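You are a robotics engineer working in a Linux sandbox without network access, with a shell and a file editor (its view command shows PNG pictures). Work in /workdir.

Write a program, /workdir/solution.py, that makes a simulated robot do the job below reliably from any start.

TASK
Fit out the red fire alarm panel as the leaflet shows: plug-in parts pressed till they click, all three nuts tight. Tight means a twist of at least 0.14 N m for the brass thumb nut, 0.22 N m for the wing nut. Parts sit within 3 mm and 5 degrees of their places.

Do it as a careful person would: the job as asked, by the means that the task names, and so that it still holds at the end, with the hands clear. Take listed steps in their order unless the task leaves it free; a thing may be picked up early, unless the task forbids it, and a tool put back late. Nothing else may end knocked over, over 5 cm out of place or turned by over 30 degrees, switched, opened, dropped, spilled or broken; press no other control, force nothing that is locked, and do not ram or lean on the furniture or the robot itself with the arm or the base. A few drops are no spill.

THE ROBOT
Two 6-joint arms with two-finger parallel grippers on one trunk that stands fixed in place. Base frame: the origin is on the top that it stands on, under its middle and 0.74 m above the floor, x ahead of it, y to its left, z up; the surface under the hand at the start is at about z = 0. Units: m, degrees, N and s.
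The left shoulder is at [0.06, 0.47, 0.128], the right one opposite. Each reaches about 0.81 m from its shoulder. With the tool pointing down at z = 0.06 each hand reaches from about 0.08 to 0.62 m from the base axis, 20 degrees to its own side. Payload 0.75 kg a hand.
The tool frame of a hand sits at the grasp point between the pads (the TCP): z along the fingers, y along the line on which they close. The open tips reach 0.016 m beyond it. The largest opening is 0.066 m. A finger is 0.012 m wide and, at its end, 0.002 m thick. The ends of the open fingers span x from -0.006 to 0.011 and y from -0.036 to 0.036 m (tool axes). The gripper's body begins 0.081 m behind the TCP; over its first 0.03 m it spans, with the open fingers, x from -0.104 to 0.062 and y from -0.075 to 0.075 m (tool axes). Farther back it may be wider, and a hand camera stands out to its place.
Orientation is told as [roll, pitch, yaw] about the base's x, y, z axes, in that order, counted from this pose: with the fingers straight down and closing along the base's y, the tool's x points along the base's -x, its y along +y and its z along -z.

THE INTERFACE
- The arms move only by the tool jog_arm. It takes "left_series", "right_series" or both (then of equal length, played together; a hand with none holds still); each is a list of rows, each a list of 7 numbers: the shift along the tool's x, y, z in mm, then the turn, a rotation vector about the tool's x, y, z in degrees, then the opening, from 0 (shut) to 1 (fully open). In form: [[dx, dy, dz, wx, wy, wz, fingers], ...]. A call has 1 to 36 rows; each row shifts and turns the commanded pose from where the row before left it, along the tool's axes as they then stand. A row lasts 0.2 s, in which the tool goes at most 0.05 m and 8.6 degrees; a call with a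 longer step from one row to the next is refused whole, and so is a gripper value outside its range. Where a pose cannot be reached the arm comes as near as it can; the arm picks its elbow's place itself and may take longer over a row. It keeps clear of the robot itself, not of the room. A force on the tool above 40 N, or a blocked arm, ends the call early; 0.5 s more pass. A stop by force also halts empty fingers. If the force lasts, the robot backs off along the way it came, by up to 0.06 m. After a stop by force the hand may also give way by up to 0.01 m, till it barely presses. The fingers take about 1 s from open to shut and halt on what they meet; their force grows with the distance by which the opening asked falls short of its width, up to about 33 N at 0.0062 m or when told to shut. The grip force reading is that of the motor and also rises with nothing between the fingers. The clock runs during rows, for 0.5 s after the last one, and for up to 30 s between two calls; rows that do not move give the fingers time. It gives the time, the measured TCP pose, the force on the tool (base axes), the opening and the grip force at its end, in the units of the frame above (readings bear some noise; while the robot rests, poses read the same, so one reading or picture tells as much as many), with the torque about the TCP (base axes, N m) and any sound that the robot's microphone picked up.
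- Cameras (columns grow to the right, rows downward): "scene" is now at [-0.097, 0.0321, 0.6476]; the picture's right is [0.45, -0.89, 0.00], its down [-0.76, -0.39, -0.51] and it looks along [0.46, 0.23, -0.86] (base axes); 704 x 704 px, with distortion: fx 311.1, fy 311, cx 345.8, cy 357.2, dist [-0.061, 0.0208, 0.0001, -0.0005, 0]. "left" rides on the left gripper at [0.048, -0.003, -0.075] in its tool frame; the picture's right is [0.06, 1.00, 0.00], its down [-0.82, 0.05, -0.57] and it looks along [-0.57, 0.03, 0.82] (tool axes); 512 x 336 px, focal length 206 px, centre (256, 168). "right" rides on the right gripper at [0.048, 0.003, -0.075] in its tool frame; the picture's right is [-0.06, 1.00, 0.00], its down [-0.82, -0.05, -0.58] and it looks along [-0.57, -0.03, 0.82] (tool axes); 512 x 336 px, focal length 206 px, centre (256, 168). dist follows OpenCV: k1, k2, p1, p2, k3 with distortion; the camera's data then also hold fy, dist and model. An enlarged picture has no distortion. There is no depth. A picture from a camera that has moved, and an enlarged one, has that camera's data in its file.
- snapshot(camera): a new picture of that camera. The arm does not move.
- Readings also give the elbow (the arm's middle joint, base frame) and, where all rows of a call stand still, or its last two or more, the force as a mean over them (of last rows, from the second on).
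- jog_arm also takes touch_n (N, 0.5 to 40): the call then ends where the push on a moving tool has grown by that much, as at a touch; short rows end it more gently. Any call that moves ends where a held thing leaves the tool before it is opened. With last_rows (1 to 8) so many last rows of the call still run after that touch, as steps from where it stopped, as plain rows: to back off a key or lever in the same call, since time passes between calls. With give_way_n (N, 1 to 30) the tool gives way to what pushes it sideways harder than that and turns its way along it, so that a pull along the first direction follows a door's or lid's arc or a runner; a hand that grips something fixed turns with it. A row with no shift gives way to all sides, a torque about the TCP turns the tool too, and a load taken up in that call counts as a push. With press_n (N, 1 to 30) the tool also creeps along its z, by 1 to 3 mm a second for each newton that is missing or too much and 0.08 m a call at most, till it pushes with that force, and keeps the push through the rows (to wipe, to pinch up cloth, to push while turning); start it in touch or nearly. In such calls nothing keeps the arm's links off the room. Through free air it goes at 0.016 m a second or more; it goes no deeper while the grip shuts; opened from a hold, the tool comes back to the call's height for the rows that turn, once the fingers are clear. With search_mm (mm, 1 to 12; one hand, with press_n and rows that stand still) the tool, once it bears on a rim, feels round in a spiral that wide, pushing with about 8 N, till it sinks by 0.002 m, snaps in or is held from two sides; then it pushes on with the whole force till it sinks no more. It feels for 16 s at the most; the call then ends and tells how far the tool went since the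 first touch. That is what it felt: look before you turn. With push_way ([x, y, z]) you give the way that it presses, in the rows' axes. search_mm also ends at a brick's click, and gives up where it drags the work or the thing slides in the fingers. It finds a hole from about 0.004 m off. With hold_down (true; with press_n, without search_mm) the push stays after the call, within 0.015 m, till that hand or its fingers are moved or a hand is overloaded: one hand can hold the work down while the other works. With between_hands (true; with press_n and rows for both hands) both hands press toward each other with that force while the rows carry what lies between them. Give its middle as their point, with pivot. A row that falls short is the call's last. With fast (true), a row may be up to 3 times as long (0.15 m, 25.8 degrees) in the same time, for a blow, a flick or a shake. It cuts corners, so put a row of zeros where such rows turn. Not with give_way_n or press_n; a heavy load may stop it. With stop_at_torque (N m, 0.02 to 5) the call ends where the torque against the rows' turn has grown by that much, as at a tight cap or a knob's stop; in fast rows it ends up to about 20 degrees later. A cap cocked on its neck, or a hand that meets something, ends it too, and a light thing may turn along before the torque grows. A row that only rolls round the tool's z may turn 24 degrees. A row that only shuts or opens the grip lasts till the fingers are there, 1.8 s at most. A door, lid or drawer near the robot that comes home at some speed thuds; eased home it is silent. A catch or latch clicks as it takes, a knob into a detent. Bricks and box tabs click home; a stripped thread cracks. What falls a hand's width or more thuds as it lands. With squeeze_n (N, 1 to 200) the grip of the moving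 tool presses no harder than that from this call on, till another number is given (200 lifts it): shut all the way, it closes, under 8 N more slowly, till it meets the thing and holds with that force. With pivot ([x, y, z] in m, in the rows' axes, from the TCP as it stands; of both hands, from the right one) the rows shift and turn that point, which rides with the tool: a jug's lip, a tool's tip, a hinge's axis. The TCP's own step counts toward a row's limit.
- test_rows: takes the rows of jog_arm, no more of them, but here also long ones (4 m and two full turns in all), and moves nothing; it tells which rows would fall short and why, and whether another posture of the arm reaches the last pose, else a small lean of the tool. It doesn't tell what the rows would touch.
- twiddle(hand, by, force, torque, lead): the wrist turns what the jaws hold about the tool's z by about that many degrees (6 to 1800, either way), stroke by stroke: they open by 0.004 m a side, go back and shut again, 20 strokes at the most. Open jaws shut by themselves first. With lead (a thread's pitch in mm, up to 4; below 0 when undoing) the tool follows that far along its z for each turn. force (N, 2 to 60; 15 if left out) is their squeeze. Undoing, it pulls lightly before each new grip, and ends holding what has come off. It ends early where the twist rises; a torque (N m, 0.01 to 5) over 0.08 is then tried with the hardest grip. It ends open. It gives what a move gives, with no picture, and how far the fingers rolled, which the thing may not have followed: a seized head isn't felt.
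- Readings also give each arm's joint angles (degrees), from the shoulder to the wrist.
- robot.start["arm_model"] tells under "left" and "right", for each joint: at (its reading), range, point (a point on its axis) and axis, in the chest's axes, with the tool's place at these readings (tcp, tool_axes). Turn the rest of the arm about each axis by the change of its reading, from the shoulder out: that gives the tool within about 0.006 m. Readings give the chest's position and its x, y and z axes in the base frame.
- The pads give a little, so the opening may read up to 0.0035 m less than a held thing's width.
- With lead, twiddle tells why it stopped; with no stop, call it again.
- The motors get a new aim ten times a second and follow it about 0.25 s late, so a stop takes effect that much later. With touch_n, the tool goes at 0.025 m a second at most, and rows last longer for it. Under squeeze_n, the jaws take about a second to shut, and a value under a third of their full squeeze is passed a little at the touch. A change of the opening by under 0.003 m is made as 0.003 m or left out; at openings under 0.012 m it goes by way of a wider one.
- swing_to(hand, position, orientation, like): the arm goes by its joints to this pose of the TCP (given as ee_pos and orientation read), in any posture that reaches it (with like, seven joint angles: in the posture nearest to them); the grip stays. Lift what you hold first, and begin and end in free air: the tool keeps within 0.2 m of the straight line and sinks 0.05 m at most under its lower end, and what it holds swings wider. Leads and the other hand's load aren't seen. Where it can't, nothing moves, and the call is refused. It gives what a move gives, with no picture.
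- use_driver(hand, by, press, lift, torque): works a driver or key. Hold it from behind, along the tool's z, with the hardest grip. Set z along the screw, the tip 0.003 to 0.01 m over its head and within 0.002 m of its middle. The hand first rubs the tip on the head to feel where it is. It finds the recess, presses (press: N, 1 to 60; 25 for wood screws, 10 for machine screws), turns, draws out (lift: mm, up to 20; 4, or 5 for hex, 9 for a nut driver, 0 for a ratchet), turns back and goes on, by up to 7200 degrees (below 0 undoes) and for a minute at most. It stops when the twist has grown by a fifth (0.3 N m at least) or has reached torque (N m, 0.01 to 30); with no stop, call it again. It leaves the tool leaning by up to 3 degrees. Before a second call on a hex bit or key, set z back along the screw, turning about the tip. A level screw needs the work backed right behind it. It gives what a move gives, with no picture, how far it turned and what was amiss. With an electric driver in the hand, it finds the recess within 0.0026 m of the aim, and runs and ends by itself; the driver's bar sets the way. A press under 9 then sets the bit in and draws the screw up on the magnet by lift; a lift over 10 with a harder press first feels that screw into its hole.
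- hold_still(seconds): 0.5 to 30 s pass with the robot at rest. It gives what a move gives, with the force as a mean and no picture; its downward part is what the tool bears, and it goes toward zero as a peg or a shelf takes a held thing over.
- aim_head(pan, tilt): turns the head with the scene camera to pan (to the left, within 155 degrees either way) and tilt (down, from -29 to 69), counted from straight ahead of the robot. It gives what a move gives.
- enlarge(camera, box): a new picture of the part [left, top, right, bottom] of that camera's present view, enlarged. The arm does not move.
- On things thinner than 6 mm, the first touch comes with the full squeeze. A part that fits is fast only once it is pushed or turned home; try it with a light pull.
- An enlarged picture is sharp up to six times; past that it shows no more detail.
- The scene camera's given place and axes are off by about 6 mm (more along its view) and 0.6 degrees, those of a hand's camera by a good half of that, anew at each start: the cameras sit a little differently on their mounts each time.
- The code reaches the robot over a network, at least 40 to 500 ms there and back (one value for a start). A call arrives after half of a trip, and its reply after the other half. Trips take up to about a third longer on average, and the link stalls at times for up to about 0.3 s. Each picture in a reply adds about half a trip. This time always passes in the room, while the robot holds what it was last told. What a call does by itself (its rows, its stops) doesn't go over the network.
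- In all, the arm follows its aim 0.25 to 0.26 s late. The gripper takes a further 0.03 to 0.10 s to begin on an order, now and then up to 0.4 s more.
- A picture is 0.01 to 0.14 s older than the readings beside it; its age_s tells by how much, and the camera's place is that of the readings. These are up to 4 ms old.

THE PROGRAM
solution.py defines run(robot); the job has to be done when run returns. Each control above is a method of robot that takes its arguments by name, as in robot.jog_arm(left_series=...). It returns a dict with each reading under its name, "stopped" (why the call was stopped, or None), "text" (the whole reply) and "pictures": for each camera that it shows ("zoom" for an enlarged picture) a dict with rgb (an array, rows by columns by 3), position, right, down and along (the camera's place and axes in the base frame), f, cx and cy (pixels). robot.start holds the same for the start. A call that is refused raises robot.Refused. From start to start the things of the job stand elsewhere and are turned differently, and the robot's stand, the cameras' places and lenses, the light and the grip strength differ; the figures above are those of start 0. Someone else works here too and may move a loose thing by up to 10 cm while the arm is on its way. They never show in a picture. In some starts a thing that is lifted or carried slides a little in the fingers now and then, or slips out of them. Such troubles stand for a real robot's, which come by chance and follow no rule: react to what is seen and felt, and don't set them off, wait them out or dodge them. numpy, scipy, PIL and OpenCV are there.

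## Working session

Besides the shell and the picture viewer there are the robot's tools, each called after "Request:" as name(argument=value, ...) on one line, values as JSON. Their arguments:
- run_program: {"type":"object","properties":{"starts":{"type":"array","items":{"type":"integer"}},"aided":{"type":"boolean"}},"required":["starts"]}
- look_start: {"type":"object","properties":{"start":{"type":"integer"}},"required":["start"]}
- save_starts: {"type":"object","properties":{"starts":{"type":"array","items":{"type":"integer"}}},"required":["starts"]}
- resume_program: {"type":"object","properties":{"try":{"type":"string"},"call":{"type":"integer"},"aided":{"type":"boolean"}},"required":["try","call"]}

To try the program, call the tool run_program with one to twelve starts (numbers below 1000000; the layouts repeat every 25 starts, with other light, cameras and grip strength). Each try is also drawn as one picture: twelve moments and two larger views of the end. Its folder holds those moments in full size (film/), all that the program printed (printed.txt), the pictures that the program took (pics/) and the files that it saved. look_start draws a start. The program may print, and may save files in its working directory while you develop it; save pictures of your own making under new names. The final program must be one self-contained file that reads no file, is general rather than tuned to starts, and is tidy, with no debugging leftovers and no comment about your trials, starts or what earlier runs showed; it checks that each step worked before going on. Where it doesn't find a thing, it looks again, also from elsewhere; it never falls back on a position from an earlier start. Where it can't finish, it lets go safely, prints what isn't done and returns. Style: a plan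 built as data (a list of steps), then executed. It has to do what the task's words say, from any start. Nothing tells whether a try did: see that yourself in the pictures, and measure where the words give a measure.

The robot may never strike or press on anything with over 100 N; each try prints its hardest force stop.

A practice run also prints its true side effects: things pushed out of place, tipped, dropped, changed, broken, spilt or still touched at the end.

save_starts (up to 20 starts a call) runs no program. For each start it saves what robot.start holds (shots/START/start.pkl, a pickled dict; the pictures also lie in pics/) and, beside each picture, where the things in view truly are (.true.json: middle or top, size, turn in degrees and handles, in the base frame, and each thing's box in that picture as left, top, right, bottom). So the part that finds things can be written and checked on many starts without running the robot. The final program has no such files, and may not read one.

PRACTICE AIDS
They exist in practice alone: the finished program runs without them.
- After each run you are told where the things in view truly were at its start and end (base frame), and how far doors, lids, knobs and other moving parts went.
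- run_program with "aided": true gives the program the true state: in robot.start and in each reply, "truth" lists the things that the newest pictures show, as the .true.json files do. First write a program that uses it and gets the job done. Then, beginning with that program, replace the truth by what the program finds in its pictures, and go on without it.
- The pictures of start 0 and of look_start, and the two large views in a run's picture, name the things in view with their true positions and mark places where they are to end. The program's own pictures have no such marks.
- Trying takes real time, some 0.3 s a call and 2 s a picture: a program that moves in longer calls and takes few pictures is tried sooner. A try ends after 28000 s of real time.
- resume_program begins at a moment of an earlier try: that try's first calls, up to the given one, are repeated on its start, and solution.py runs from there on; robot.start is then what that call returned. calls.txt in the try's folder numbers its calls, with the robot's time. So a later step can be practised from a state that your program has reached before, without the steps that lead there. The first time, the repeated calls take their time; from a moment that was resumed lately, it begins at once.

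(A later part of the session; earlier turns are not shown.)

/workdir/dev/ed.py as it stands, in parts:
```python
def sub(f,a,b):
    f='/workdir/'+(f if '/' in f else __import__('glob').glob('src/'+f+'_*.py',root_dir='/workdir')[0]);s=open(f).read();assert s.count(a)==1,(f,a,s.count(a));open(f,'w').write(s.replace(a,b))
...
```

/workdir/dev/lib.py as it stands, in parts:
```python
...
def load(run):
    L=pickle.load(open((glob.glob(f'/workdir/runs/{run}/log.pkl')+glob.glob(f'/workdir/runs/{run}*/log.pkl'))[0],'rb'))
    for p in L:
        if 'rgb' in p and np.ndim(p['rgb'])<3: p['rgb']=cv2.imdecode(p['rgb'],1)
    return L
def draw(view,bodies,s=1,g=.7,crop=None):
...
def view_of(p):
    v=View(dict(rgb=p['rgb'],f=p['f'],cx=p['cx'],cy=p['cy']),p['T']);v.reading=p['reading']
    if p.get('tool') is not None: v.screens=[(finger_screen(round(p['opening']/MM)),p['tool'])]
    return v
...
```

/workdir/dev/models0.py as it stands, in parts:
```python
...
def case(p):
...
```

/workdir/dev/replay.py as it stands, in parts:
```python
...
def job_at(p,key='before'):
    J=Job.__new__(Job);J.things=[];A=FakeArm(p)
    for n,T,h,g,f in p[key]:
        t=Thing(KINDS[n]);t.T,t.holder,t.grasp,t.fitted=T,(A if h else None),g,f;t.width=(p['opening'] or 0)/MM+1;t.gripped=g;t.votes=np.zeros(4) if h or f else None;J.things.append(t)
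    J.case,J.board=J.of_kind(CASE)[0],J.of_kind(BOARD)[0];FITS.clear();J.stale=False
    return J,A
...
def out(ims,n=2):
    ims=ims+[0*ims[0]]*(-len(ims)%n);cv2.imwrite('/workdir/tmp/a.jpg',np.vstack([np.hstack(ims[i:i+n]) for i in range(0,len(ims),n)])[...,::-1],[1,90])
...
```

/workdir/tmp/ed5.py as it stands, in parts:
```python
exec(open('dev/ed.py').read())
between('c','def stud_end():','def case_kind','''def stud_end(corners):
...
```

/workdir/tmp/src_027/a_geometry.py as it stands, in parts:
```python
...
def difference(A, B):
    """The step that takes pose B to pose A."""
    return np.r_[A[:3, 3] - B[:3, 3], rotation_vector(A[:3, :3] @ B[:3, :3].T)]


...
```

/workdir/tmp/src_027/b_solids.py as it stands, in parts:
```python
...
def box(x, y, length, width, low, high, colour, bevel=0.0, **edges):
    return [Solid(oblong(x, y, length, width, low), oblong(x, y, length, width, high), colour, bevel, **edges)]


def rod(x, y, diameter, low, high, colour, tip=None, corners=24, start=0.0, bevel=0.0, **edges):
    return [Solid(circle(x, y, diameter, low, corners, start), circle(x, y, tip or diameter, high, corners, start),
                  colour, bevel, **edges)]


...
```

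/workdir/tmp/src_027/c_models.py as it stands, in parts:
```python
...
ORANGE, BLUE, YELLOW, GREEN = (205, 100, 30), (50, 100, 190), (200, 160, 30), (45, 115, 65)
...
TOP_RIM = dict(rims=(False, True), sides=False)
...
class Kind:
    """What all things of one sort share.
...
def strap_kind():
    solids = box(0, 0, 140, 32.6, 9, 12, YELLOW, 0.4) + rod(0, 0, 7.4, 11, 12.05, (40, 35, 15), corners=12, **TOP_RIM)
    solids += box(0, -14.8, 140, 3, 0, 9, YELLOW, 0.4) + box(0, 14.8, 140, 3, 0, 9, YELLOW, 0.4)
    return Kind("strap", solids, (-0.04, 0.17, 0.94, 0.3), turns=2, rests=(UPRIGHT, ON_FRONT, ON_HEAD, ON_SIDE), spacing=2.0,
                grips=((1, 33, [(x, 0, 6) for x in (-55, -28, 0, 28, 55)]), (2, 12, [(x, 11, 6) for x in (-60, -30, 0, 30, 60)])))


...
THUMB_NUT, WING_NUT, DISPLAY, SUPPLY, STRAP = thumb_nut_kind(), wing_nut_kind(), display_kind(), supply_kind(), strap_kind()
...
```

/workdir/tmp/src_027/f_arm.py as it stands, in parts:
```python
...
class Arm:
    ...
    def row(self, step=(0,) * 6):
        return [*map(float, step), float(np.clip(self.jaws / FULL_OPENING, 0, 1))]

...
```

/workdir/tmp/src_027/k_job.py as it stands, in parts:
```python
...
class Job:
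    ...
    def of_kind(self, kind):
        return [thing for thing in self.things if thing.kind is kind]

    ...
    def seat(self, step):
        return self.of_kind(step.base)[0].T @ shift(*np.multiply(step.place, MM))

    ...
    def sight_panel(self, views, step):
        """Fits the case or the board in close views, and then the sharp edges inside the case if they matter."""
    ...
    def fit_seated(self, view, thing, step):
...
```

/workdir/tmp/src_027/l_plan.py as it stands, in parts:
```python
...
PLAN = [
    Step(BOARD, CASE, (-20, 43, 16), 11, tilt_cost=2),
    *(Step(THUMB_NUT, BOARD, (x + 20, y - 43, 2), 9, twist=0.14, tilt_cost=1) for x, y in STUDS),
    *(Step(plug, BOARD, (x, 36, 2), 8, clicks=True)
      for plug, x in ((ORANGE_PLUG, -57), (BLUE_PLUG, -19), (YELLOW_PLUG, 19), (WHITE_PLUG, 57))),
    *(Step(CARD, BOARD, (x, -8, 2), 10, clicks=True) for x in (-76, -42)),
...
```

```bash
cd /workdir && cat tmp/t61.py && cat dev/replay.py && cat dev/trace.py && cat dev/e14.py dev/x19.py dev/x24.py
```

```text
exec(open('/workdir/dev/replay.py').read())
ims=[]
for run,i in (('025_start79',259),('025_start81',275),('025_start80',288),('025_start77',283)):
    L=load(run);p=L[i];J,A=job_at(p);step=PLAN[17]
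    t=min([t for t in J.of_kind(BATTERY)],key=lambda t:norm(t.T[:3,3]-J.seat(step)[:3,3]))
    v=view_of(p);J.sight_panel([v],step);f=J.fit_seated(v,t,step)
    print(run,f.score,f.count,difference(f.T,J.seat(step))*U,lean(f.T)/DEG,J.sits(f.T,step))
    ims.append(draw(v,[(t.shape,f.T)]+J.around(t),1))
out(ims)
exec(open('/workdir/dev/show.py').read().split("if __name__")[0])
FITS=[];_refine=refine
def refine(*a,**k): FITS.append(_refine(*a,**k));return FITS[-1]
U=np.r_[[1000]*3,[1/DEG]*3]
class FakeArm:
    def __init__(s,p): s.p=p;s.side=p['side'];s.tool=p['tool'];s.opening=p['opening']
    def look(s,*a,**k): return view_of(s.p)
    def holds(s,*a): return True
def job_at(p,key='before'):
    J=Job.__new__(Job);J.things=[];A=FakeArm(p)
    for n,T,h,g,f in p[key]:
        t=Thing(KINDS[n]);t.T,t.holder,t.grasp,t.fitted=T,(A if h else None),g,f;t.width=(p['opening'] or 0)/MM+1;t.gripped=g;t.votes=np.zeros(4) if h or f else None;J.things.append(t)
    J.case,J.board=J.of_kind(CASE)[0],J.of_kind(BOARD)[0];FITS.clear();J.stale=False
    return J,A
def central(J,p):
    v=view_of(p);return min([t for t in placed(J.things) if not t.fitted and t.kind not in(MAT,REST)],key=lambda t:norm(v.pixels(t.middle)-v.centre))
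def out(ims,n=2):
    ims=ims+[0*ims[0]]*(-len(ims)%n);cv2.imwrite('/workdir/tmp/a.jpg',np.vstack([np.hstack(ims[i:i+n]) for i in range(0,len(ims),n)])[...,::-1],[1,90])
class PlanArm:
    def __init__(s,side,y): s.side=side;s.shunned=[];s.shoulder=shift(.06,y,.128);s.joints=joint_angles(s.shoulder,pose((.24,y*1.06,.3),TOOL_DOWN))
def plan_job(run,i):
    p=load(run)[i];J,_=job_at(p,'after' if 'after' in p else 'before');J.arms=[PlanArm('left',.47),PlanArm('right',-.47)];J.shunned=[]
    for t in J.things:
        t.examined=True
        if t.holder: t.holder=J.arms[t.holder.side=='right']
    return J
def desc(r): return f"{r.thing.kind.name} {r.arm.side[0]} {'askew ' if r.askew else ''}w={r.width} tilt={tilts(r.thing.T@inverse(r.grasp))/DEG:.0f} c={r.cost:.1f} "+('seat' if r.station is None else f'station zz={r.station[2,2]:.1f}')

import pickle,time,traceback,resource
np.set_printoptions(precision=1,suppress=True,linewidth=220)
U=np.r_[[1000]*3,[1/DEG]*3];LOG=[];TR=open('trace.txt','w');CALLS=[0];JOB=[None]
def tr(*a): print(*a,file=TR,flush=True)
def save(): pickle.dump(LOG,open('log.pkl','wb'));pickle.dump(JL,open('joints.pkl','wb'))
def state(): return [(t.kind.name,t.T,t.holder.side if t.holder else None,t.grasp,t.fitted) for t in JOB[0].things] if JOB[0] else []
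def wrap(owner,name,after=None,before=None):
    f=getattr(owner,name)
    def g(*a,**k):
        b=before(*a,**k) if before else None
        r=f(*a,**k)
        if after: after(r,b,*a,**k)
        return r
    setattr(owner,name,g)
def keep(view,b,arm,*a,**k):
    side=getattr(arm,'side','scene');view.no=len(LOG)
    LOG.append(dict(rgb=cv2.imencode('.jpg',view.rgb,[1,95])[1],f=view.f,cx=view.centre[0]+.5,cy=view.centre[1]+.5,T=view.T,reading=view.reading,side=side,
        tool=arm.tool if side!='scene' else None,opening=getattr(arm,'opening',None),before=state()))
wrap(Arm,'look',keep);wrap(Head,'look',keep)
def note(tag):
    LOG[-1]['tag']=tag;LOG[-1]['after']=state();return f'#{len(LOG)-1}'
def t_follow(r,b,A,path,push=None,**k):
    e=difference(A.tool,tool_pose(A.shoulder,path[-1]))*U
    tr(f"   {A.reply['clock']:.0f}s {A.side[0]} n={len(path)} d={difference(A.tool,b)[:3]*1000} err={e} F={A.force}",f'push={-push[-1][2]:.0f}' if push is not None else '',A.reply['stopped'] or '',[v for k,v in A.reply.items() if 'sound' in k or 'hear' in k] or '') if not k.get('quiet') and not (push is not None and len(path)==2 and abs(path[1][5]-path[0][5])>DEG) else 0
wrap(Arm,'follow',t_follow,lambda A,*a,**k:A.tool)
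wrap(Arm,'grip',lambda r,b,A,j,**k:tr(f'   grip {j*1000:.0f} -> {A.opening*1000:.1f} {A.reply[A.side+"_gripper_force"]} moved {difference(A.tool,b)*U}',A.reply['stopped'] or ''),lambda A,*a,**k:A.tool)
FITS=[];_refine=refine
def refine(*a,**k): FITS.append(_refine(*a,**k));return FITS[-1]
def mid(t,T): return T@pose(t.kind.middle)
wrap(Job,'sight',lambda r,b,J,A,t,*a,**k:tr('  sight',note('sight '+t.kind.name),[round(f.score,2) for f in FITS],difference(mid(t,t.T),mid(t,b))*U,'at',t.middle*1000,'low',round(apply(t.T,t.kind.corners)[:,2].min()*1000,1)),lambda J,A,t,*a,**k:(FITS.clear(),t.T)[1])
wrap(Job,'sight_held',lambda r,b,J,A,t,v:tr('  held',note('held '+t.kind.name),[round(f.score,2) for f in FITS],difference(t.grasp,b)*U,f'o={A.opening*1000:.1f}'),lambda J,A,t,v:(FITS.clear(),t.grasp)[1])
wrap(Job,'sight_panel',lambda r,b,J,v,s:(tr('  panel',note('panel'),[(round(f.score,2),f.count) for f in FITS],difference(J.seat(s),b)*U),FITS.clear()),lambda J,v,s:(FITS.clear(),J.seat(s))[1])
wrap(Job,'examine',lambda r,b,J,A,t,n:note('examined'))
wrap(Job,'sight_stud',lambda r,b,J,A,t,s,a:tr('  stud',note('stud'),[(round(f.score,2),f.count) for f in FITS],difference(J.seat(s),b)*U,'off',(A.tool-a)[:3,3]@A.tool[:3,:3]*1000),lambda J,A,t,s,a:(FITS.clear(),J.seat(s))[1])
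wrap(Job,'tell_way_up',lambda r,b,J,t,*a:t.votes is not None and tr('   marks',None if b is None else (b*100).round(),(t.votes*100).round(),'' if r is FLIPS[0] else 'FLIP'),lambda J,t,*a:t.votes)
def t_route(r,b,J,step): tr(f' route {r.thing.kind.name} {r.arm.side[0]} {"station" if r.station is not None else "seat"} {"askew"*int(r.askew)} cost {r.cost:.1f} w={r.width} cpu {time.process_time():.0f}')
wrap(Job,'route',t_route)
for n in('pick','set_down','insert','examine','park','survey','tighten','recover','push_home','seek','note_fall','find_panel'):
    if hasattr(Job,n): wrap(Job,n,None,lambda J,*a,n=n,**k:tr(' *',n) if n!='park' else None)
wrap(Job,'survey',lambda r,b,J,*a,**k:tr(' survey',note('survey'),'missing',[t.kind.name for t in J.things if t.T is None][:6]))
wrap(Job,'__init__',lambda r,b,J,robot:JOB.__setitem__(0,J))
wrap(Calibration,'sight_case',lambda r,b,C,e,*a:tr('  cal',getattr(e,'side','head'),round(r.score,2),r.count))
wrap(Calibration,'sight_fingers',lambda r,b,C,A,*a:tr('  fingers',round(r.score,2),A.errors/np.r_[[MM]*3,[DEG]*8,[MM]*3,[DEG]*3]))
JL=[]
def t_send(r,b,A,rows,**k):
    if not r: tr('   !!',A.reply['stopped'],[(x,v) for x,v in A.reply.items() if 'reach' in x],A.tool[:3,3]*1000,A.joints/DEG)
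wrap(Arm,'send',t_send)
wrap(Arm,'follow',lambda r,b,A,path,push=None,**k:JL.append((A.side,A.reply['clock'],b[0],b[1],A.reading,joint_angles(A.given_shoulder,A.aim),path[-1]-A.zeros,A.bias.copy(),A.aim_known and r,push is not None,k,A.reply[A.side+'_joint angles'],getattr(JOB[0].held_by(A),'kind',CASE).name,A.force)),lambda A,*a,**k:(A.reading,joint_angles(A.given_shoulder,A.aim)))
wrap(Arm,'roll',lambda r,b,A,a,*x,**k:tr(f'   roll {a/DEG:.1f} q6={A.joints[5]/DEG:.1f} tw={A.twist:.2f} lag={(joint_angles(A.given_shoulder,A.aim)[5]-A.reading[5])/DEG:.1f} o={A.opening*1000:.1f} d={difference(A.tool,b)[:3]*1000}',[(k,v) for k,v in A.reply.items() if 'hear' in k] or ''),lambda A,*a,**k:A.tool)
wrap(Job,'sight_seated',lambda r,b,J,A,t,s,**k:tr('  seated',note('seated'),[round(f.score,2) for f in FITS],(t.T-J.seat(s))[:3,3]*1000,round(difference(t.T,b)[5]/DEG,1),'lean',[round(lean(f.T)/DEG,1) for f in FITS]),lambda J,A,t,s,**k:(FITS.clear(),t.T)[1])
wrap(Arm,'feel_round',lambda r,b,A:tr('   felt',difference(A.tool,b)*U,FELT[0],A.clicked),lambda A:A.tool)
FELT=[0];HEARD=set()
def t_listen(r,b,A,reply):
    h=[(k,v) for k,v in reply.items() if 'hear' in k]
    if h: tr('   HEARD',h,reply.get('clock'))
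wrap(Arm,'listen',t_listen)
wrap(Arm,'send',lambda r,b,A,rows,**k:'search_mm' in k and FELT.__setitem__(0,(A.reply['stopped'],A.force,[(x,v) for x,v in A.reply.items() if not x.startswith(('left','right','chest','head','text','pict','stopped'))])))
wrap(Arm,'swing',lambda r,b,A,q:tr(f"   {A.reply['clock']:.0f}s swing moved {difference(A.tool,b[0])[:3]*1000} bias was {b[1]/DEG}",'' if A.aim_known else 'AIM UNKNOWN'),lambda A,q:(A.tool,A.bias))
def t_trouble(self,*a): Exception.__init__(self,*a);tr('TROUBLE',*a,f'#{len(LOG)-1}',[round(f.score,2) for f in FITS[-4:]])
Trouble.__init__=t_trouble
wrap(Job,'enter',lambda r,b,J,t,s,u:tr('  entered h',round(J.height(t,s)*1000,1),'tilt',round(float(tilts(t.holder.tool))/DEG)))
wrap(Job,'let_go',None,lambda J,A,t,T:tr('  let go',difference(A.tool@t.grasp,T)*U))
def finish(): save();print(f'cpu {time.process_time():.0f} s, {resource.getrusage(0).ru_maxrss//1024} MB')
import sys
wrap(Job,'recover',None,lambda J:None if isinstance(sys.exc_info()[1],Trouble) else tr('TROUBLE unexpected',traceback.format_exc()))
import os
def run(robot):
    J=Job(robot);k=int(os.getcwd().split('start')[-1].split('_')[0]);t0=time.time()
    try:
        if 'tweak' in globals(): tweak(J,k)
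        J.persist(J.prepare)
        for i in STEPS.get(k,range(20)):
            step=PLAN[i];tr('STEP',i,step.kind.name,f"{J.arms[0].robot.start['clock'] and ''}{max(a.reply['clock'] for a in J.arms):.0f}s");save()
            if not J.persist(functools.partial(J.advance,step)):
                print('FAILED',i);tr('FAILED',i);J.persist(J.withdraw)
                for t in J.of_kind(step.kind):
                    if t.fitted: t.secured=True
                if i==0: break
        J.persist(J.withdraw)
    except Exception: tr(traceback.format_exc());print(traceback.format_exc()[-300:])
    finish()
STEPS={}

MOST_MISHAPS=8

MOST_MISHAPS=6
STEPS={k:[16,17,18,19] for k in (62,70,66,64,65,49,68,69,50,63)}
STEPS.update({67:[14,16,17,18,19],52:[14,16,17,18,19]})
```

```bash
cd /workdir && cat src/i_survey.py
```

```text
# ---------------------------------------------------------------------------
# Finding things: pictures are laid onto a map of the bench, on which colour and edges tell where to look closer.
# ---------------------------------------------------------------------------

SUPPORTS, FACING_ROBOT = (MAT, REST, CASE, BOARD), (LEAFLET, NEIGHBOUR)
WORKPLACE_HALF_WIDTH = 0.57
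SCREEN_TINT = np.array([0, -0.27, 0.3, 0.3])
ROBOT_BLOCKS = blocks(np.eye(4), spans([span(5, 0, 100, 100, 0, 15), span(-20, 0, 100, 66, 0, 250)]
                                       + [span(60, y, *size) for y in (-470, 470)
                                          for size in ((204, 130, 0, 12), (130, 204, 0, 12), (124, 124, 0, 100))]))


class Thing:
    """One thing on the bench. T is its pose, or None while that is not known.

    While a hand holds it, grasp is its pose in the tool's frame, and gripped that pose as it was planned."""

    def __init__(self, kind):
        self.kind, self.T = kind, None
        self.votes, self.examined, self.fitted, self.wound, self.secured = None, False, False, False, False
        self.holder, self.grasp, self.gripped, self.width, self.askew = None, None, None, 0, False
        self.last_seen, self.bound_for, self.misses, self.failures = None, None, [], 0

    def doubt(self):
        """It was not seen where it should be: it is looked at once more if it had been examined, else sought."""
        if not self.examined:
            self.misses.append(self.middle)
            self.last_seen, self.T = self.T, None
        self.examined = False

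    @property
    def shape(self):
        """A block's marks count once it is known which way up it is."""
        return self.kind.shape if self.kind.marked and self.votes is None else self.kind.close

    @property
    def middle(self):
        return apply(self.T, self.kind.middle)

    @property
    def body(self):
        return self.shape, self.T

    @property
    def blocks(self):
        return blocks(self.T, self.kind.hull)


def placed(things):
    return [thing for thing in things if thing.T is not None and not thing.holder]


def bodies_near(things, point, reach=0.07):
    return [t.body for t in placed(things) if norm(t.middle - point) < reach + norm(t.kind.size) / 2]


def ground_at(things, point):
    """The height of what a loose part at this spot would lie on."""
    levels = [0.0]
    for thing in placed(things):
        if thing.kind in SUPPORTS and (np.abs(apply(inverse(thing.T), point)[:2]) < thing.kind.hull[0, 3:5]).all():
            levels.append(thing.T[2, 3] + 2 * thing.kind.hull[0, 5])
    return max(levels)


class Survey:
    CELL, LEVEL, CORNER, CELLS = 1.5 * MM, 0.01, np.array([-0.02, -0.64]), (489, 1060)
    GOOD, FAIR, SURE = 0.33, 0.42, 0.52

    def __init__(self, views, things):
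        self.views, self.things = views, things
        self.points = self.point(np.moveaxis(np.indices(self.CELLS, np.float32), 0, -1))
        self.source, margin = np.full(self.CELLS, -1, np.int8), np.zeros(self.CELLS, np.float32)
        tones = np.zeros((*self.CELLS, 3), np.float32)
        for i, view in enumerate(views):
            pixels = view.pixels(self.points)
            inside = np.minimum(pixels, np.array([view.width, view.height]) - 1 - pixels).min(2)
            better = (inside > margin) & (view.depth(self.points) > 0.03) & ~view.behind(view.screens, pixels, 9)
            tones[better], margin[better], self.source[better] = view.sample(view.tones, pixels)[better], inside[better], i
        self.seen = cv2.erode((self.source >= 0).astype(np.uint8), np.ones((5, 5))) > 0
        self.edges = edge_maps(tones, 0.012 + views[0].grain)
        bare = self.seen & ~self.covered(placed(things)) & (np.abs(self.points[..., 0] - 0.3) < 0.25)
        self.bench = np.median(tones[bare if bare.any() else self.seen], axis=0)
        self.tints = self.tint(tones)

    def point(self, cells):
        flat = self.CORNER.astype(np.float32) + np.float32(self.CELL) * cells
        return np.concatenate([flat, np.full_like(flat[..., :1], self.LEVEL)], -1)

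    def tint(self, tones):
        return (tones - self.bench) @ np.array([[1 / 3, 1, 0], [1 / 3, -1, 1], [1 / 3, 0, -1]], np.float32)

    def paint(self, outlines, filled):
        """The cells onto which the cameras see these sets of points."""
        result = np.zeros(self.CELLS, bool)
        for i, view in enumerate(self.views):
            mask, eye = np.zeros(self.CELLS, np.uint8), view.T[:3, 3]
            for points in outlines:
                flat = eye + (points - eye) * ((eye[2] - self.LEVEL) / np.maximum(eye[2] - points[:, 2:], 0.05))
                cells = np.rint((flat[:, :2] - self.CORNER) / self.CELL).astype(np.int32)
                if filled:
                    cv2.fillConvexPoly(mask, cv2.convexHull(cells[:, ::-1]), 1)
                else:
                    mask[tuple(cells[((cells >= 0) & (cells < self.CELLS)).all(1)].T)] = 1
            result |= (self.source == i) & (mask if filled else cv2.dilate(mask, np.ones((4, 4)))).astype(bool)
        return result

    def covered(self, things):
        return self.paint(corners_of(np.vstack([ROBOT_BLOCKS, *(thing.blocks for thing in things)])), True)

    def enclosure(self, free):
        """How far each cell is ringed, at the distance of a small part's outline, by edges."""
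        sides = []
        for k, edges in enumerate(self.edges):
            way = np.array([math.cos(k * math.pi / 8), math.sin(k * math.pi / 8)])

            def stroke(start, end):
                ends = (tuple(int(round(v)) for v in 11 + at) for at in (start, end))
                return cv2.line(np.zeros((23, 23), np.uint8), *ends, 1)

            along = stroke(3 * way[::-1] * (1, -1), 3 * way[::-1] * (-1, 1))[8:15, 8:15].astype(np.float32)
            edges = cv2.filter2D(edges * free, -1, along / along.sum())
            sides.append([cv2.dilate(edges, stroke(4 * sign * way, 10.5 * sign * way), borderValue=0) for sign in (-1, 1)])
        rings = [(sum(four) - np.maximum.reduce(four)) / 3 for four in (sides[k] + sides[k + 4] for k in range(4))]
        return cv2.GaussianBlur(np.maximum.reduce(rings), (0, 0), 2)

    def oddness(self, free):
        """How much each cell differs from the bench, or from the flat thing, that lies beneath it."""
        zones, result = np.zeros(self.CELLS, np.int8), np.zeros(self.CELLS, np.float32)
        for i, thing in enumerate((t for t in placed(self.things) if t.kind in SUPPORTS), 1):
            zones[self.paint(corners_of(thing.blocks[:1]), True)] = i
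        for i in np.unique(zones[free]):
            plain = zone = free & (zones == i)
            for limit in (0.3, 0.12, 0.12):
                share = cv2.blur(plain.astype(np.float32), (45, 45))[..., None] + 1e-4
                change = np.linalg.norm(self.tints - cv2.blur(self.tints * plain[..., None], (45, 45)) / share, axis=2)
                plain = zone & (change < limit)
            result[zone] = (change ** 4 / (change ** 4 + 0.11 ** 4))[zone]
        return result

    @staticmethod
    def likeness(tint, tints, glares=False):
        """How well tints go with a given one; where a thing glares, its colour is washed out."""
        leeway = np.array([tint[3], *[0.06 + 0.17 * norm(tint[1:3])] * 2], np.float32)
        usual = np.array([tint[:3], tint[:3] * (1, 0.2, 0.65) + (0.7, 0, 0)], np.float32)[:1 + glares]
        return np.exp(-0.5 * np.min([(((tints - one) / leeway) ** 2).sum(-1) for one in usual], 0))

    def cue(self, kind, free):
        """For each cell, how likely a thing of this kind is there, and for a flat one how it would be turned."""
        alike, texture = self.likeness(kind.tint, self.tints, kind is THUMB_NUT), np.maximum.reduce(self.edges)
        if kind.size.max() < CARD.size.max():
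            unlined = ~self.paint([apply(t.T, t.kind.shape.points) for t in placed(self.things) if t.kind in SUPPORTS], False)
            odd = np.abs(cv2.GaussianBlur(alike * self.oddness(free & unlined), (0, 0), 6))
            return np.sqrt(odd) * (self.enclosure(free & unlined) + 0.01) * free, None
        if kind in (SUPPLY, DISPLAY, BATTERY, CARD):
            marks = np.sqrt(alike) * texture if kind in (SUPPLY, DISPLAY) else np.minimum(alike, 0.6)
            marks = marks + 3 * self.likeness(SCREEN_TINT, self.tints) if kind is DISPLAY else marks
            return cv2.GaussianBlur(marks * free, (0, 0), kind.size.max() / 5 / self.CELL) * free, None
        marks = np.where(free, texture if kind is LEAFLET else np.sqrt(alike), 0.3 * (kind is REST))
        coarse = cv2.resize(marks, None, fx=1 / 3, fy=1 / 3, interpolation=cv2.INTER_AREA)
        half = kind.size[:2] * (1, 2.8 if kind is LEAFLET else 1) / 2
        reach = int(norm(half + 0.02) / self.CELL / 3)
        grid = np.moveaxis(np.indices((2 * reach + 1,) * 2) - reach, 0, -1) * 3 * self.CELL
        yaws, matches = (np.arange(-98, -81, 4) if kind in FACING_ROBOT else np.arange(0, 180, 4)) * DEG, []
        for yaw in yaws:
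            beyond = (np.abs(grid @ turn(z=yaw)[:2, :2]) - half).max(2)
            template = (beyond < 0) - 1.0 * ((beyond > 0) & (beyond < 0.02))
            matches.append(cv2.filter2D(coarse, -1, template.astype(np.float32), borderType=cv2.BORDER_CONSTANT))
        return tuple(cv2.resize(m, self.CELLS[::-1], interpolation=cv2.INTER_NEAREST)
                     for m in (np.max(matches, 0), yaws[np.argmax(matches, 0)]))

    def best_views(self, point):
        return sorted(self.views, key=lambda v: -np.min([p := v.pixels(point), (v.width, v.height) - p]))

    def settle(self, kind, T, others):
        """Fits a thing from a rough pose; its score counts edges and colour."""
        radius, leaning = norm(kind.size) / 2, kind is BOARD or np.abs(T[2, :3]).max() < math.cos(3 * DEG)
        views = self.best_views(apply(T, kind.middle))
        views = [view for view in views if norm(view.T[:3, 3] - views[0].T[:3, 3]) < MM][:1 if radius < 0.1 else 2]
        tips = 4 * DEG if leaning or radius < 0.045 else 0.4 * DEG
        stiffness = doubt((0.01, 0.01, 6 * MM if leaning and radius > 0.03 else 1.5 * MM), (tips, tips, 0.2))
        fit = refine(views, kind.shape, T, stiffness, others, (4, 2.2, 1.3) if radius < 0.06 else (9, 5, 2.5, 1.3))
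        fit.score -= borrowed(views[0], kind.shape, fit.T, others) if kind.grips else 0
        spots = apply(fit.T, kind.middle + kind.size * np.random.default_rng(0).uniform(-0.45, 0.45, (150, 3)))
        pixels = views[0].pixels(spots)
        pixels = pixels[views[0].inside(pixels)]
        pixels = pixels[views[0].cast(pixels, [(kind.shape, fit.T), *others])[1] == 0]
        tints = self.tint(views[0].sample(views[0].tones, pixels)) if len(pixels) > 20 else None
        alike = [0] if tints is None else self.likeness(kind.tint, tints, kind is THUMB_NUT)
        fit.score *= min(1.0, float(np.percentile(alike, 75)) / 0.5) ** 0.5
        return fit

    def locate(self, kind, spot, view, yaw, anyhow):
        """The best fit of a thing near a spot of the map, lying as it mostly does or anyhow."""
        others = [] if kind is CASE else bodies_near(self.things, spot)
        radius, poses = norm(kind.size) / 2, []
        for rest in kind.rests if anyhow or kind in (THUMB_NUT, WING_NUT) else kind.rests[:1]:
            ground = 8 * MM if kind is BOARD else 0 if yaw is not None else ground_at(self.things, spot)
            height = apply(kind.resting(rest, 0, 0, ground), kind.middle)[2]
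            x, y, _ = view.on_level(view.pixels(spot), min(height, 0.015) if kind in SUPPORTS else height)
            whole = 360 / max(kind.turns if abs(rest[2, 2]) > 0.9 else 1, 2 if kind.marked or kind in FACING_ROBOT else 1)
            if yaw is None:
                yaws = np.arange(0, whole, 15 if radius < 0.03 else 10) * DEG
            else:
                yaws = yaw + np.add.outer(np.arange(0, whole, 180), (-3, 0, 3)).ravel() * DEG
            poses += [kind.resting(turn(z=a) @ rest, x, y, ground) for a in yaws]
        reach, grain = min(12 * MM + 0.3 * radius, 0.03), max(0.9 * MM, radius / 40)
        starts = search(view, kind.shape, poses, reach, others, grain, keep=4 if yaw is None else 2)
        starts = [T for score, T in starts if score > 0.8 * starts[0][0]]
        if kind is BOARD:
            starts = [T @ turn(y=a * DEG) for T in starts[:1] for a in (0, 7, -7)] + starts[1:]
        fit = max((self.settle(kind, T, others) for T in starts), key=lambda f: f.score, default=Fit(None))
        if anyhow and kind.grips and 0.15 < fit.score < self.SURE:
            fit = fit_leaning(view, kind.shape, fit, lambda T: self.settle(kind, T, others), others, grain)
        return fit

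    def confirm(self, thing):
        """Checks that a thing is still about where it was; forgets its place if it is not."""
        kind, view, T, thing.T = thing.kind, self.best_views(thing.middle)[0], thing.T, None
        others = [] if kind in SUPPORTS else bodies_near(self.things, T[:3, 3])
        starts = search(view, kind.shape, [T], 5 * MM + 0.06 * kind.size.max(), others, 1.2 * MM, keep=1)
        fit = self.settle(kind, starts[0][1], others) if starts else Fit(None)
        thing.T, thing.last_seen = fit.T if fit.score > self.GOOD else None, T

    def spots(self, kind, anywhere):
        """Where to look for a thing of this kind, the likeliest first: (point, view, yaw)."""
        beneath = () if kind in SUPPORTS else SUPPORTS if anywhere else (MAT, REST)
        free = self.seen & ~self.covered([t for t in placed(self.things) if t.kind not in beneath])
        for centre in [t for t in placed(self.things) if t.kind in (CASE, LEAFLET) and kind is not NEIGHBOUR][-1:]:
            free &= np.abs(self.points[..., 1] - centre.T[1, 3]) < WORKPLACE_HALF_WIDTH
        cue, yaws = self.cue(kind, free)
        apart = int(np.clip(0.3 * kind.size.max(), 0.012, 0.035) / self.CELL)
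        if yaws is None:
            cue = cue * (cue == cv2.dilate(cue, np.ones((apart, apart))))
        while cue.max() > 0:
            cell = np.unravel_index(cue.argmax(), cue.shape)
            cv2.circle(cue, (int(cell[1]), int(cell[0])), apart, 0, -1)
            yield self.points[cell].astype(float), self.views[self.source[cell]], None if yaws is None else yaws[cell]

    def find(self, thing, least_score, anywhere=False, tries=None):
        """Looks for a thing where and how it mostly lies, or else in every way."""
        kind, best = thing.kind, Fit(None, least_score)
        enough = self.FAIR if kind in (*SUPPORTS, NEIGHBOUR) else self.SURE
        for spot, view, yaw in itertools.islice(self.spots(kind, anywhere), tries or (9 if anywhere else 5)):
            fit = self.locate(kind, spot, view, yaw, anywhere)
            if fit.score > best.score:
                middle = apply(fit.T, kind.middle)
                fit.score -= 0.08 * sum(norm(p - middle) < 0.014 for p in thing.misses)
                taken = any(norm(t.middle - middle) < 0.012 for t in placed(self.things) if t.kind not in SUPPORTS)
                best = fit if fit.score > best.score and not taken else best
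            if best.T is not None and best.score > enough:
                break
        thing.T, thing.votes, thing.examined = best.T, None, False
```

```bash
cd /workdir && diff -r src tmp/src_027 && echo same; grep -n "seated" runs/029_start*/trace.txt | awk -F: '{print $1}' | uniq -c | head -3; for k in 87 99 100 101 102 103 104 105 106 107 108 109; do echo -n "$k: "; awk '/STEP 18/{f=1} /STEP 19/{f=0} f' runs/029_start$k/trace.txt | grep "seated\|TROUBLE" | tr '\n' '|'; echo; done
```

```text
same
     32 runs/029_start100/trace.txt
     31 runs/029_start101/trace.txt
     31 runs/029_start102/trace.txt
87:   seated #273 [0.8] [-0.5 -0.1  2.2] 0.0 lean [0.6]|
99:   seated #275 [0.83] [-0.  -0.5  1.3] -0.2 lean [0.4]|
100:   seated #266 [0.82] [-0.7 -1.   2.3] -0.3 lean [0.4]|
101:   seated #266 [0.77] [-0.9 -0.7  1.2] -0.2 lean [0.2]|
102:   seated #297 [0.81] [-0.3  1.   1. ] 0.2 lean [0.6]|
103:   seated #281 [0.8] [-0.9  1.1  1.1] 0.0 lean [0.6]|
104:   seated #297 [0.76] [ 0.  -1.5  1.6] 0.1 lean [0.2]|
105: TROUBLE the strap is not in its seat #286 [0.8, 0.6]|TROUBLE the strap is not in its seat #287 [0.78, 0.61]|  seated #298 [0.8] [-0.8  1.2  2.3] 0.0 lean [0.7]|
106:   seated #283 [0.81] [-0.4  2.   2. ] 0.3 lean [0.4]|
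107:   seated #282 [0.84] [-0.8 -0.4  1.9] -0.2 lean [0.2]|
108:   seated #275 [0.8] [-0.7  1.4  1.5] 0.1 lean [0.4]|
109:   seated #279 [0.81] [-0.6  0.5  2.3] -0.5 lean [1.1]|
```

```bash
cd /workdir && cat dev/show.py | head -30 && cat > tmp/t70.py <<'EOF'
exec(open('/workdir/dev/replay.py').read())
def sk(w,t,h,bev=0.4):
    solids = box(0, 0, 140, w, h-t, h, YELLOW, bev) + rod(0, 0, 7.4, h-1, h+.05, (40, 35, 15), corners=12, **TOP_RIM)
    solids += box(0, -(w-3)/2, 140, 3, 0, h-t, YELLOW, bev) + box(0, (w-3)/2, 140, 3, 0, h-t, YELLOW, bev)
    return Kind("strap", solids, (-0.04, 0.17, 0.94, 0.3), turns=2, spacing=2.0)
ks=[sk(32.6,3,12),sk(33,3,12),sk(33.4,3,12)]
ims=[]
for k,i in ((87,273),(99,275),(100,266),(101,266),(102,297),(103,281),(104,297),(105,286),(105,287),(105,298),(106,283),(107,282),(108,275),(109,279)):
    L=load(f'029_start{k}');p=L[i];J,A=job_at(p);step=PLAN[18]
    t=J.of_kind(STRAP)[0]
    v=view_of(p);J.sight_panel([v],step);row=[]
    for K in ks:
        t.kind=K;f=J.fit_seated(v,t,step);row.append((round(f.score,2),(difference(f.T,J.seat(step))*U)[:3].round(1).tolist()))
    print(k,i,row,round(J.case.T[2,3]*1000,1))
    if k in(105,100): ims.append(draw(v,[(t.shape,f.T)],1))
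out(ims)
EOF
python3 tmp/t70.py
```

```text
"""show.py RUN idx [idx..] [RUN idx..]; idx suffix: b=before state, n=no overlay; -> tmp/a.jpg"""
exec(open('/workdir/dev/lib.py').read())
KINDS={k.name:k for k in list(globals().values()) if isinstance(k,Kind)}
def bodies(p,key):
    out=[]
    for n,T,h,g,f in p.get(key,p['before']):
        if h==p['side'] and h: out.append((KINDS[n].shape,p['tool']@g))
        elif T is not None and not h and n not in('leaflet',): out.append((KINDS[n].shape,T))
    return out
def picture(p,mode=''):
    v=view_of(p);B=[] if 'n' in mode else [b for b in bodies(p,'before' if 'b' in mode else 'after') if v.inside(v.pixels(apply(b[1],b[0].points))).any()]
    im=draw(v,B,1);return cv2.resize(im,(512,336)) if im.shape[0]!=336 and 's' not in mode else im
if __name__=='__main__':
    ims=[]
    for a in sys.argv[1:]:
        if 'start' in a: L=load(a);continue
        i=int(a.rstrip('bns'));im=picture(L[i],a);cv2.putText(im,a+' '+L[i].get('tag',''),(4,14),0,.5,(255,255,0));ims.append(im)
    n=2 if len(ims)<5 else 3;ims+=[0*ims[0]]*(-len(ims)%n)
    cv2.imwrite('/workdir/tmp/a.jpg',np.vstack([np.hstack(ims[i:i+n]) for i in range(0,len(ims),n)])[...,::-1],[1,90])
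87 273 [(0.72, [-0.5, -0.0, 2.3]), (0.74, [-0.5, 0.2, 1.3]), (0.75, [-0.5, 0.4, 0.2])] 0.2
99 275 [(0.75, [-0.1, -0.6, 1.3]), (0.76, [-0.1, -0.0, 0.3]), (0.77, [-0.0, 0.5, -0.7])] 0.4
100 266 [(0.69, [-0.7, -1.0, 2.3]), (0.71, [-0.7, -0.4, 1.3]), (0.73, [-0.7, 0.2, 0.4])] 0.0
101 266 [(0.69, [-0.8, -0.7, 1.3]), (0.72, [-0.8, -0.0, 0.3]), (0.74, [-0.8, 0.6, -0.5])] 0.3
102 297 [(0.67, [-0.2, 0.7, 0.8]), (0.69, [-0.2, 0.4, -0.2]), (0.71, [-0.2, -0.3, -1.4])] 0.8
103 281 [(0.69, [-0.9, 1.1, 1.1]), (0.72, [-0.9, 1.2, 0.1]), (0.74, [-0.9, 1.3, -0.8])] 0.1
104 297 [(0.65, [0.0, -1.5, 1.6]), (0.66, [0.0, -1.0, 0.4]), (0.67, [-0.0, -0.4, -0.9])] 0.3
105 286 [(0.74, [-0.2, 0.1, 3.4]), (0.76, [-0.2, -0.2, 2.2]), (0.77, [-0.2, -0.6, 1.1])] -0.1
105 287 [(0.78, [-0.1, 0.9, 4.9]), (0.7, [-1.4, -0.5, 1.5]), (0.77, [-1.5, -0.6, 1.3])] 0.3
105 298 [(0.73, [-0.7, 1.2, 2.2]), (0.73, [-0.7, 0.5, 1.1]), (0.73, [-0.7, -0.0, -0.0])] -0.1
106 283 [(0.74, [-0.4, 1.2, 2.0]), (0.74, [-0.4, 1.0, 1.0]), (0.76, [-0.3, 0.7, -0.1])] -0.2
107 282 [(0.74, [-0.7, -0.3, 1.9]), (0.75, [-0.7, 0.3, 0.9]), (0.76, [-0.7, 0.9, -0.0])] 0.1
108 275 [(0.71, [-0.7, 1.2, 1.5]), (0.72, [-0.6, 0.7, 0.4]), (0.72, [-0.6, 0.2, -0.7])] 0.4
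109 279 [(0.75, [-0.7, 0.6, 2.2]), (0.75, [-0.7, 0.1, 1.0]), (0.76, [-0.7, -0.4, -0.1])] 0.1
```

```bash
cd /workdir && python3 - <<'EOF'
exec(open('dev/ed.py').read())
sub('c','box(0, 0, 140, 32.6, 9, 12, YELLOW, 0.4)','box(0, 0, 140, 33.2, 9, 12, YELLOW, 0.4)')
sub('c','box(0, -14.8, 140, 3, 0, 9, YELLOW, 0.4) + box(0, 14.8, 140, 3, 0, 9, YELLOW, 0.4)','box(0, -15.1, 140, 3, 0, 9, YELLOW, 0.4) + box(0, 15.1, 140, 3, 0, 9, YELLOW, 0.4)')
EOF
grep -n "33.2" src/c_models.py; for r in 021 023 025 026 029; do for d in runs/${r}_start*; do awk -v d=$d '/^STEP/{s=$3" "$4} /^ \* (pick|insert|set_down|tighten|push_home|examine)/{a=$2} /TROUBLE/{t=$0} /note_fall/{print d, s, a, t}' $d/trace.txt; done; done | cut -c1-170
```

```text
209:    solids = box(0, 0, 140, 33.2, 9, 12, YELLOW, 0.4) + rod(0, 0, 7.4, 11, 12.05, (40, 35, 15), corners=12, **TOP_RIM)
runs/021_start14 wing nut insert TROUBLE the right arm was stopped: stopped in row 1 (right hand): the held thing left the tool; the commanded pose is now the measured on
runs/021_start18 power supply pick TROUBLE the left arm was stopped: stopped in row 6 (left hand): the held thing left the tool; the commanded pose is now the measured on
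runs/021_start20 battery 0.02432s insert TROUBLE the left arm was stopped: stopped in row 7 (left hand): the held thing left the tool; the commanded pose is now the measu
runs/021_start20 wing nut set_down TROUBLE the right arm was stopped: stopped in row 13 (right hand): the held thing left the tool; the commanded pose is now the measured
runs/021_start20 wing nut insert TROUBLE the left arm was stopped: stopped in row 3 (left hand): the held thing left the tool; the commanded pose is now the measured one 
runs/021_start23 wing nut pick TROUBLE the right arm was stopped: stopped in row 4 (right hand): the held thing left the tool; the commanded pose is now the measured one 
runs/025_start75 strap 0.01809s pick TROUBLE the left arm was stopped: stopped in row 6 (left hand): the held thing left the tool; the commanded pose is now the measured 
runs/025_start83 battery 0.01786s insert TROUBLE the left arm was stopped: stopped in row 6 (left hand): the held thing left the tool; the commanded pose is now the measu
runs/026_start90 power supply pick TROUBLE the left arm was stopped: stopped in row 6 (left hand): the held thing left the tool; the commanded pose is now the measured on
runs/026_start90 battery 0.02373s insert TROUBLE the left arm was stopped: stopped in row 5 (left hand): the held thing left the tool; the commanded pose is now the measu
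runs/026_start94 battery 0.01847s insert TROUBLE the left arm was stopped: stopped in row 6 (left hand): the held thing left the tool; the commanded pose is now the measu
runs/026_start95 strap 0.01928s pick TROUBLE the left arm was stopped: stopped in row 6 (left hand): the held thing left the tool; the commanded pose is now the measured 
runs/029_start100 wing nut set_down TROUBLE the left arm was stopped: stopped in row 6 (left hand): the held thing left the tool; the commanded pose is now the measured o
runs/029_start104 battery 0.01685s insert TROUBLE the left arm was stopped: stopped in row 5 (left hand): the held thing left the tool; the commanded pose is now the meas
runs/029_start106 thumb nut pick TROUBLE the left arm was stopped: stopped in row 6 (left hand): the held thing left the tool; the commanded pose is now the measured one 
```

```bash
cd /workdir && for d in 029_start104 026_start94 026_start90 025_start83; do echo == $d; grep -B9 -A12 "TROUBLE.*left the tool" runs/$d/trace.txt | awk '/^--/{n++} 1' | tail -22 | cut -c1-200; done
```

```text
== 029_start104
   1701s l n=1 d=[ 0.8  0.6 -4.8] err=[ 0.1  0.2  1.2 -0.2 -0.  -0.3] F=[ 3.5 -2.9  5.2]   
   1702s l n=1 d=[-0.6 -0.8 -0.7] err=[-0.5 -0.6  0.5  0.  -0.  -0.2] F=[ 3.8 -1.1  4.9]   
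   grip 0 -> 24.6 33.1 moved [-0.1  0.  -0.2 -0.   0.   0. ] 
   1705s l n=5 d=[-1.5 -0.1 33.2] err=[-1.5 -0.1 -6.8  0.2  0.6 -0.1] F=[ -0.5  -0.7 -11.4]   
  held #267 [0.79] [ 0.1  0.1 -0.8  0.  -0.  -0.1] o=24.6
 route battery l seat  cost 0.2 w=25 cpu 166
 * insert
   !! stopped in row 5 (left hand): the held thing left the tool; the commanded pose is now the measured one [] [554.6 314.5 225.5] [-23.1  37.   37.8  15.4 105.4 -84.6]
   1707s l n=27 d=[-28.3  10.7 135.6] err=[262.9 360.9  67.2   0.1  -0.2 155.7] F=[ 6.3 -2.5  3.2]  stopped in row 5 (left hand): the held thing left the tool; the commanded pose is now the measured o
TROUBLE the left arm was stopped: stopped in row 5 (left hand): the held thing left the tool; the commanded pose is now the measured one #267 [0.79]
 * recover
   grip 0 -> 0.0 25.7 moved [0. 0. 0. 0. 0. 0.] 
 * note_fall
   grip 32 -> 32.0 0.0 moved [-0.2 -0.5 -0.3 -0.2  0.1  0. ] 
 * seek
   1711s swing moved [-0.4 -0.3  0.7] bias was [ 0.  -0.2  0.3 -0.  -0.2 -0.1] 
   1713s l n=10 d=[-50.4   0.4 -42.1] err=[-1.2 -0.1 -0.3  0.   0.1  0. ] F=[14.7 -6.8  3.2]   
   1714s swing moved [0.  0.2 0.3] bias was [ 0.   0.1 -0.2 -0.   0.   0.1] 
 route battery l station  cost 37.8 w=62 cpu 169
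 * examine
   1718s l n=4 d=[   7.5  -33.1 -101.2] err=[-0.9 -0.4 -0.1 -0.1 -0.1  0.2] F=[-14.6   7.1  -2.5]   
   1719s swing moved [ 0.4 -0.1  1. ] bias was [ 0.   0.1 -0.2  0.1  0.2  0.1] 
== 026_start94
   1860s l n=1 d=[-0.7 -0.7 -6.6] err=[-0.8 -1.   0.4 -0.1  0.1 -0.4] F=[2.7 2.3 5.1]   
   1861s l n=1 d=[ 0.6 -0.1 -6.2] err=[-0.1 -1.1  0.  -0.1 -0.1 -0.1] F=[2.8 3.1 5.6]   
   grip 0 -> 24.5 32.7 moved [-0.3 -0.2 -1.1  0.2  0.1 -0. ] 
   1864s l n=5 d=[-1.6 -0.3 33.1] err=[-1.6 -0.3 -6.9 -0.3  0.7  0.1] F=[  1.4   1.5 -12. ]   
  held #278 [0.87] [-0.2  0.   0.4  0.1  0.3 -0.2] o=24.5
 route battery l seat  cost 1.0 w=25 cpu 170
 * insert
   !! stopped in row 6 (left hand): the held thing left the tool; the commanded pose is now the measured one [] [497.1 652.8 116.1] [ 26.4  29.3  70.3  -8.6  88.2 -40.2]
   1867s l n=29 d=[  24.7 -121.9   27.9] err=[209.5 296.8 -39.5  -3.4  -3.7 157.8] F=[4.9 2.6 2.2]  stopped in row 6 (left hand): the held thing left the tool; the commanded pose is now the measured o
TROUBLE the left arm was stopped: stopped in row 6 (left hand): the held thing left the tool; the commanded pose is now the measured one #278 [0.87]
 * recover
   grip 0 -> 0.0 25.9 moved [-0.1  0.  -0.1 -0.   0.  -0. ] 
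 * note_fall
   grip 32 -> 32.0 0.0 moved [ 0.2 -0.   0.2  0.  -0.   0. ] 
   1870s swing moved [-0.3  0.4  0.1] bias was [-0.1 -0.1  0.2 -0.1 -0.1  0. ] 
   1872s l n=1 d=[-0.3  0.4  0.1] err=[-0.3  0.4  0.1  0.1  0.  -0. ] F=[5.  3.  0.8]   
   1873s l n=5 d=[ 0.5 -0.1 29. ] err=[ 0.5 -0.1 -1.  -0.  -0.1  0.1] F=[ 0.4  0.9 -8.4]   
 * seek
   1876s l n=10 d=[-2.7 -5.3 44.1] err=[-1.  -0.3 -0.6  0.1  0.   0.3] F=[18.7  9.   5.1]   
   1877s swing moved [ 0.1 -0.3  0.1] bias was [ 0.   0.1 -0.3 -0.   0.2  0.2] 
 route battery l seat  cost 1.7 w=25 cpu 171
 * examine
== 026_start90
   2398s l n=1 d=[-1.6  0.7 -7. ] err=[-2.   1.4 -0.   0.1  0.   0.1] F=[ 1.5 -0.5  4.7]   
   2399s l n=1 d=[-0.4 -0.4 -2.3] err=[-2.5  1.  -0.9 -0.1  0.3  0.2] F=[-12.6   3.1   1. ]   
   grip 0 -> 24.4 32.2 moved [ 1.4 -0.8  0.2 -0.1 -0.1  0.1] 
   2402s l n=5 d=[-0.   1.9 33.7] err=[-0.   1.9 -6.3  0.2  1.   0.2] F=[  0.   -1.  -12.5]   
  held #279 [0.89] [ 0.  -0.   0.3 -0.  -0.   0.1] o=24.4
 route battery l seat  cost 0.0 w=25 cpu 195
 * insert
   !! stopped in row 5 (left hand): the held thing left the tool; the commanded pose is now the measured one [] [427.1 274.8 115.1] [-27.8  14.2  93.1  -0.2  73.6 -33.6]
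   2406s l n=20 d=[-41.1 -88.   26.6] err=[192.3 158.9 -43.4   0.7  -0.2  94.9] F=[-4.1  1.6 -2.5]  stopped in row 5 (left hand): the held thing left the tool; the commanded pose is now the measured o
TROUBLE the left arm was stopped: stopped in row 5 (left hand): the held thing left the tool; the commanded pose is now the measured one #279 [0.89]
 * recover
   grip 0 -> 0.0 25.6 moved [ 0.1 -0.   0.1  0.   0.   0. ] 
 * note_fall
   grip 32 -> 31.8 0.1 moved [-0.1  0.   0.1  0.1  0.   0. ] 
   2410s swing moved [ 0.1 -0.   0.1] bias was [ 0.  -0.  -0.   0.1  0.2  0. ] 
   2411s l n=1 d=[0.1 0.1 0.2] err=[ 0.1  0.1  0.2 -0.1 -0.   0. ] F=[ 1.4 -1.5 -2.2]   
   2413s l n=5 d=[ 0.7 -0.2 28.4] err=[ 0.7 -0.2 -1.6  0.2  0.4  0.1] F=[ 0.6 -1.1 -8. ]   
 * seek
   2415s l n=3 d=[-5.1  1.  45.7] err=[-0.6  1.1 -0.3 -0.1  0.2  0.1] F=[ 1.4  0.1 -7. ]   
   2416s swing moved [ 0.2 -0.3  0.3] bias was [-0.1  0.1 -0.1  0.1 -0.  -0.1] 
 route battery l seat  cost 1.9 w=25 cpu 197
 * examine
== 025_start83
  held #251 [0.87] [-0.3 -0.   0.6 -0.  -0.5  0. ] o=24.8
 route battery l seat  cost 0.0 w=25 cpu 174
 * insert
   1814s l n=26 d=[-424.9 -344.7   67.8] err=[ 1.4 -1.2 -3.2  0.7  0.3  0.2] F=[  4.6 -14.4  -1.7]   
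   1815s swing moved [-0.1 -0.1 -0.9] bias was [-0.1 -0.5  0.2 -0.1 -0.  -0. ] 
   1816s l n=1 d=[-0.4  1.1  0.2] err=[ 0.9 -0.3 -3.9  0.6  0.3 -0.1] F=[  4.7 -15.3  -1.5]   
   1817s l n=1 d=[-1.7  0.6  2.4] err=[-0.8  0.3 -1.5  0.4 -0.1 -0.1] F=[  4.7 -12.4  -3.2]   
   !! stopped in row 6 (left hand): the held thing left the tool; the commanded pose is now the measured one [] [149.4 167.9  98.4] [-74.5  -2.5 117.9  -0.   64.6   9.4]
   1819s l n=6 d=[  1.3  -1.1 -58.3] err=[ 0.5 -0.8  4.2 -0.5 -0.   0. ] F=[-1.5  6.7 -2. ]  stopped in row 6 (left hand): the held thing left the tool; the commanded pose is now the measured one 
TROUBLE the left arm was stopped: stopped in row 6 (left hand): the held thing left the tool; the commanded pose is now the measured one #251 [0.87]
 * recover
   grip 0 -> 0.0 22.8 moved [ 0.  -0.1  0.1  0.  -0.   0. ] 
 * note_fall
   grip 32 -> 32.0 0.1 moved [0.  0.  0.2 0.1 0.  0. ] 
   1823s swing moved [ 0.1 -0.7 -0. ] bias was [ 0.  -0.5 -0.  -0.1  0.1  0.1] 
   1824s l n=1 d=[ 0.1 -0.7 -0.1] err=[ 0.1 -0.7 -0.1 -0.2 -0.  -0. ] F=[ 1.6 -4.6  1.4]   
   1826s l n=5 d=[ 0.3  1.  29.1] err=[ 0.3  1.  -0.9  0.3 -0.   0. ] F=[ 0.3 -0.2 -8.9]   
   1829s l n=10 d=[ 45.4  44.  -17.6] err=[-0.4 -1.1  1.7 -0.   0.   0. ] F=[ 0.4 -2.3  6.3]   
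   1830s swing moved [ 0.5 -0.5 -0.4] bias was [ 0.1 -0.   0.2  0.  -0.2  0.1] 
  panel #252 [(0.5, 242), (0.49, 235)] [ 0.4  0.9  0.4 -0.   0.1 -0.3]
  seated #252 [0.65] [0.2 1.6 1.6] 0.7 lean [1.3]
STEP 18 strap 0.01830s
```

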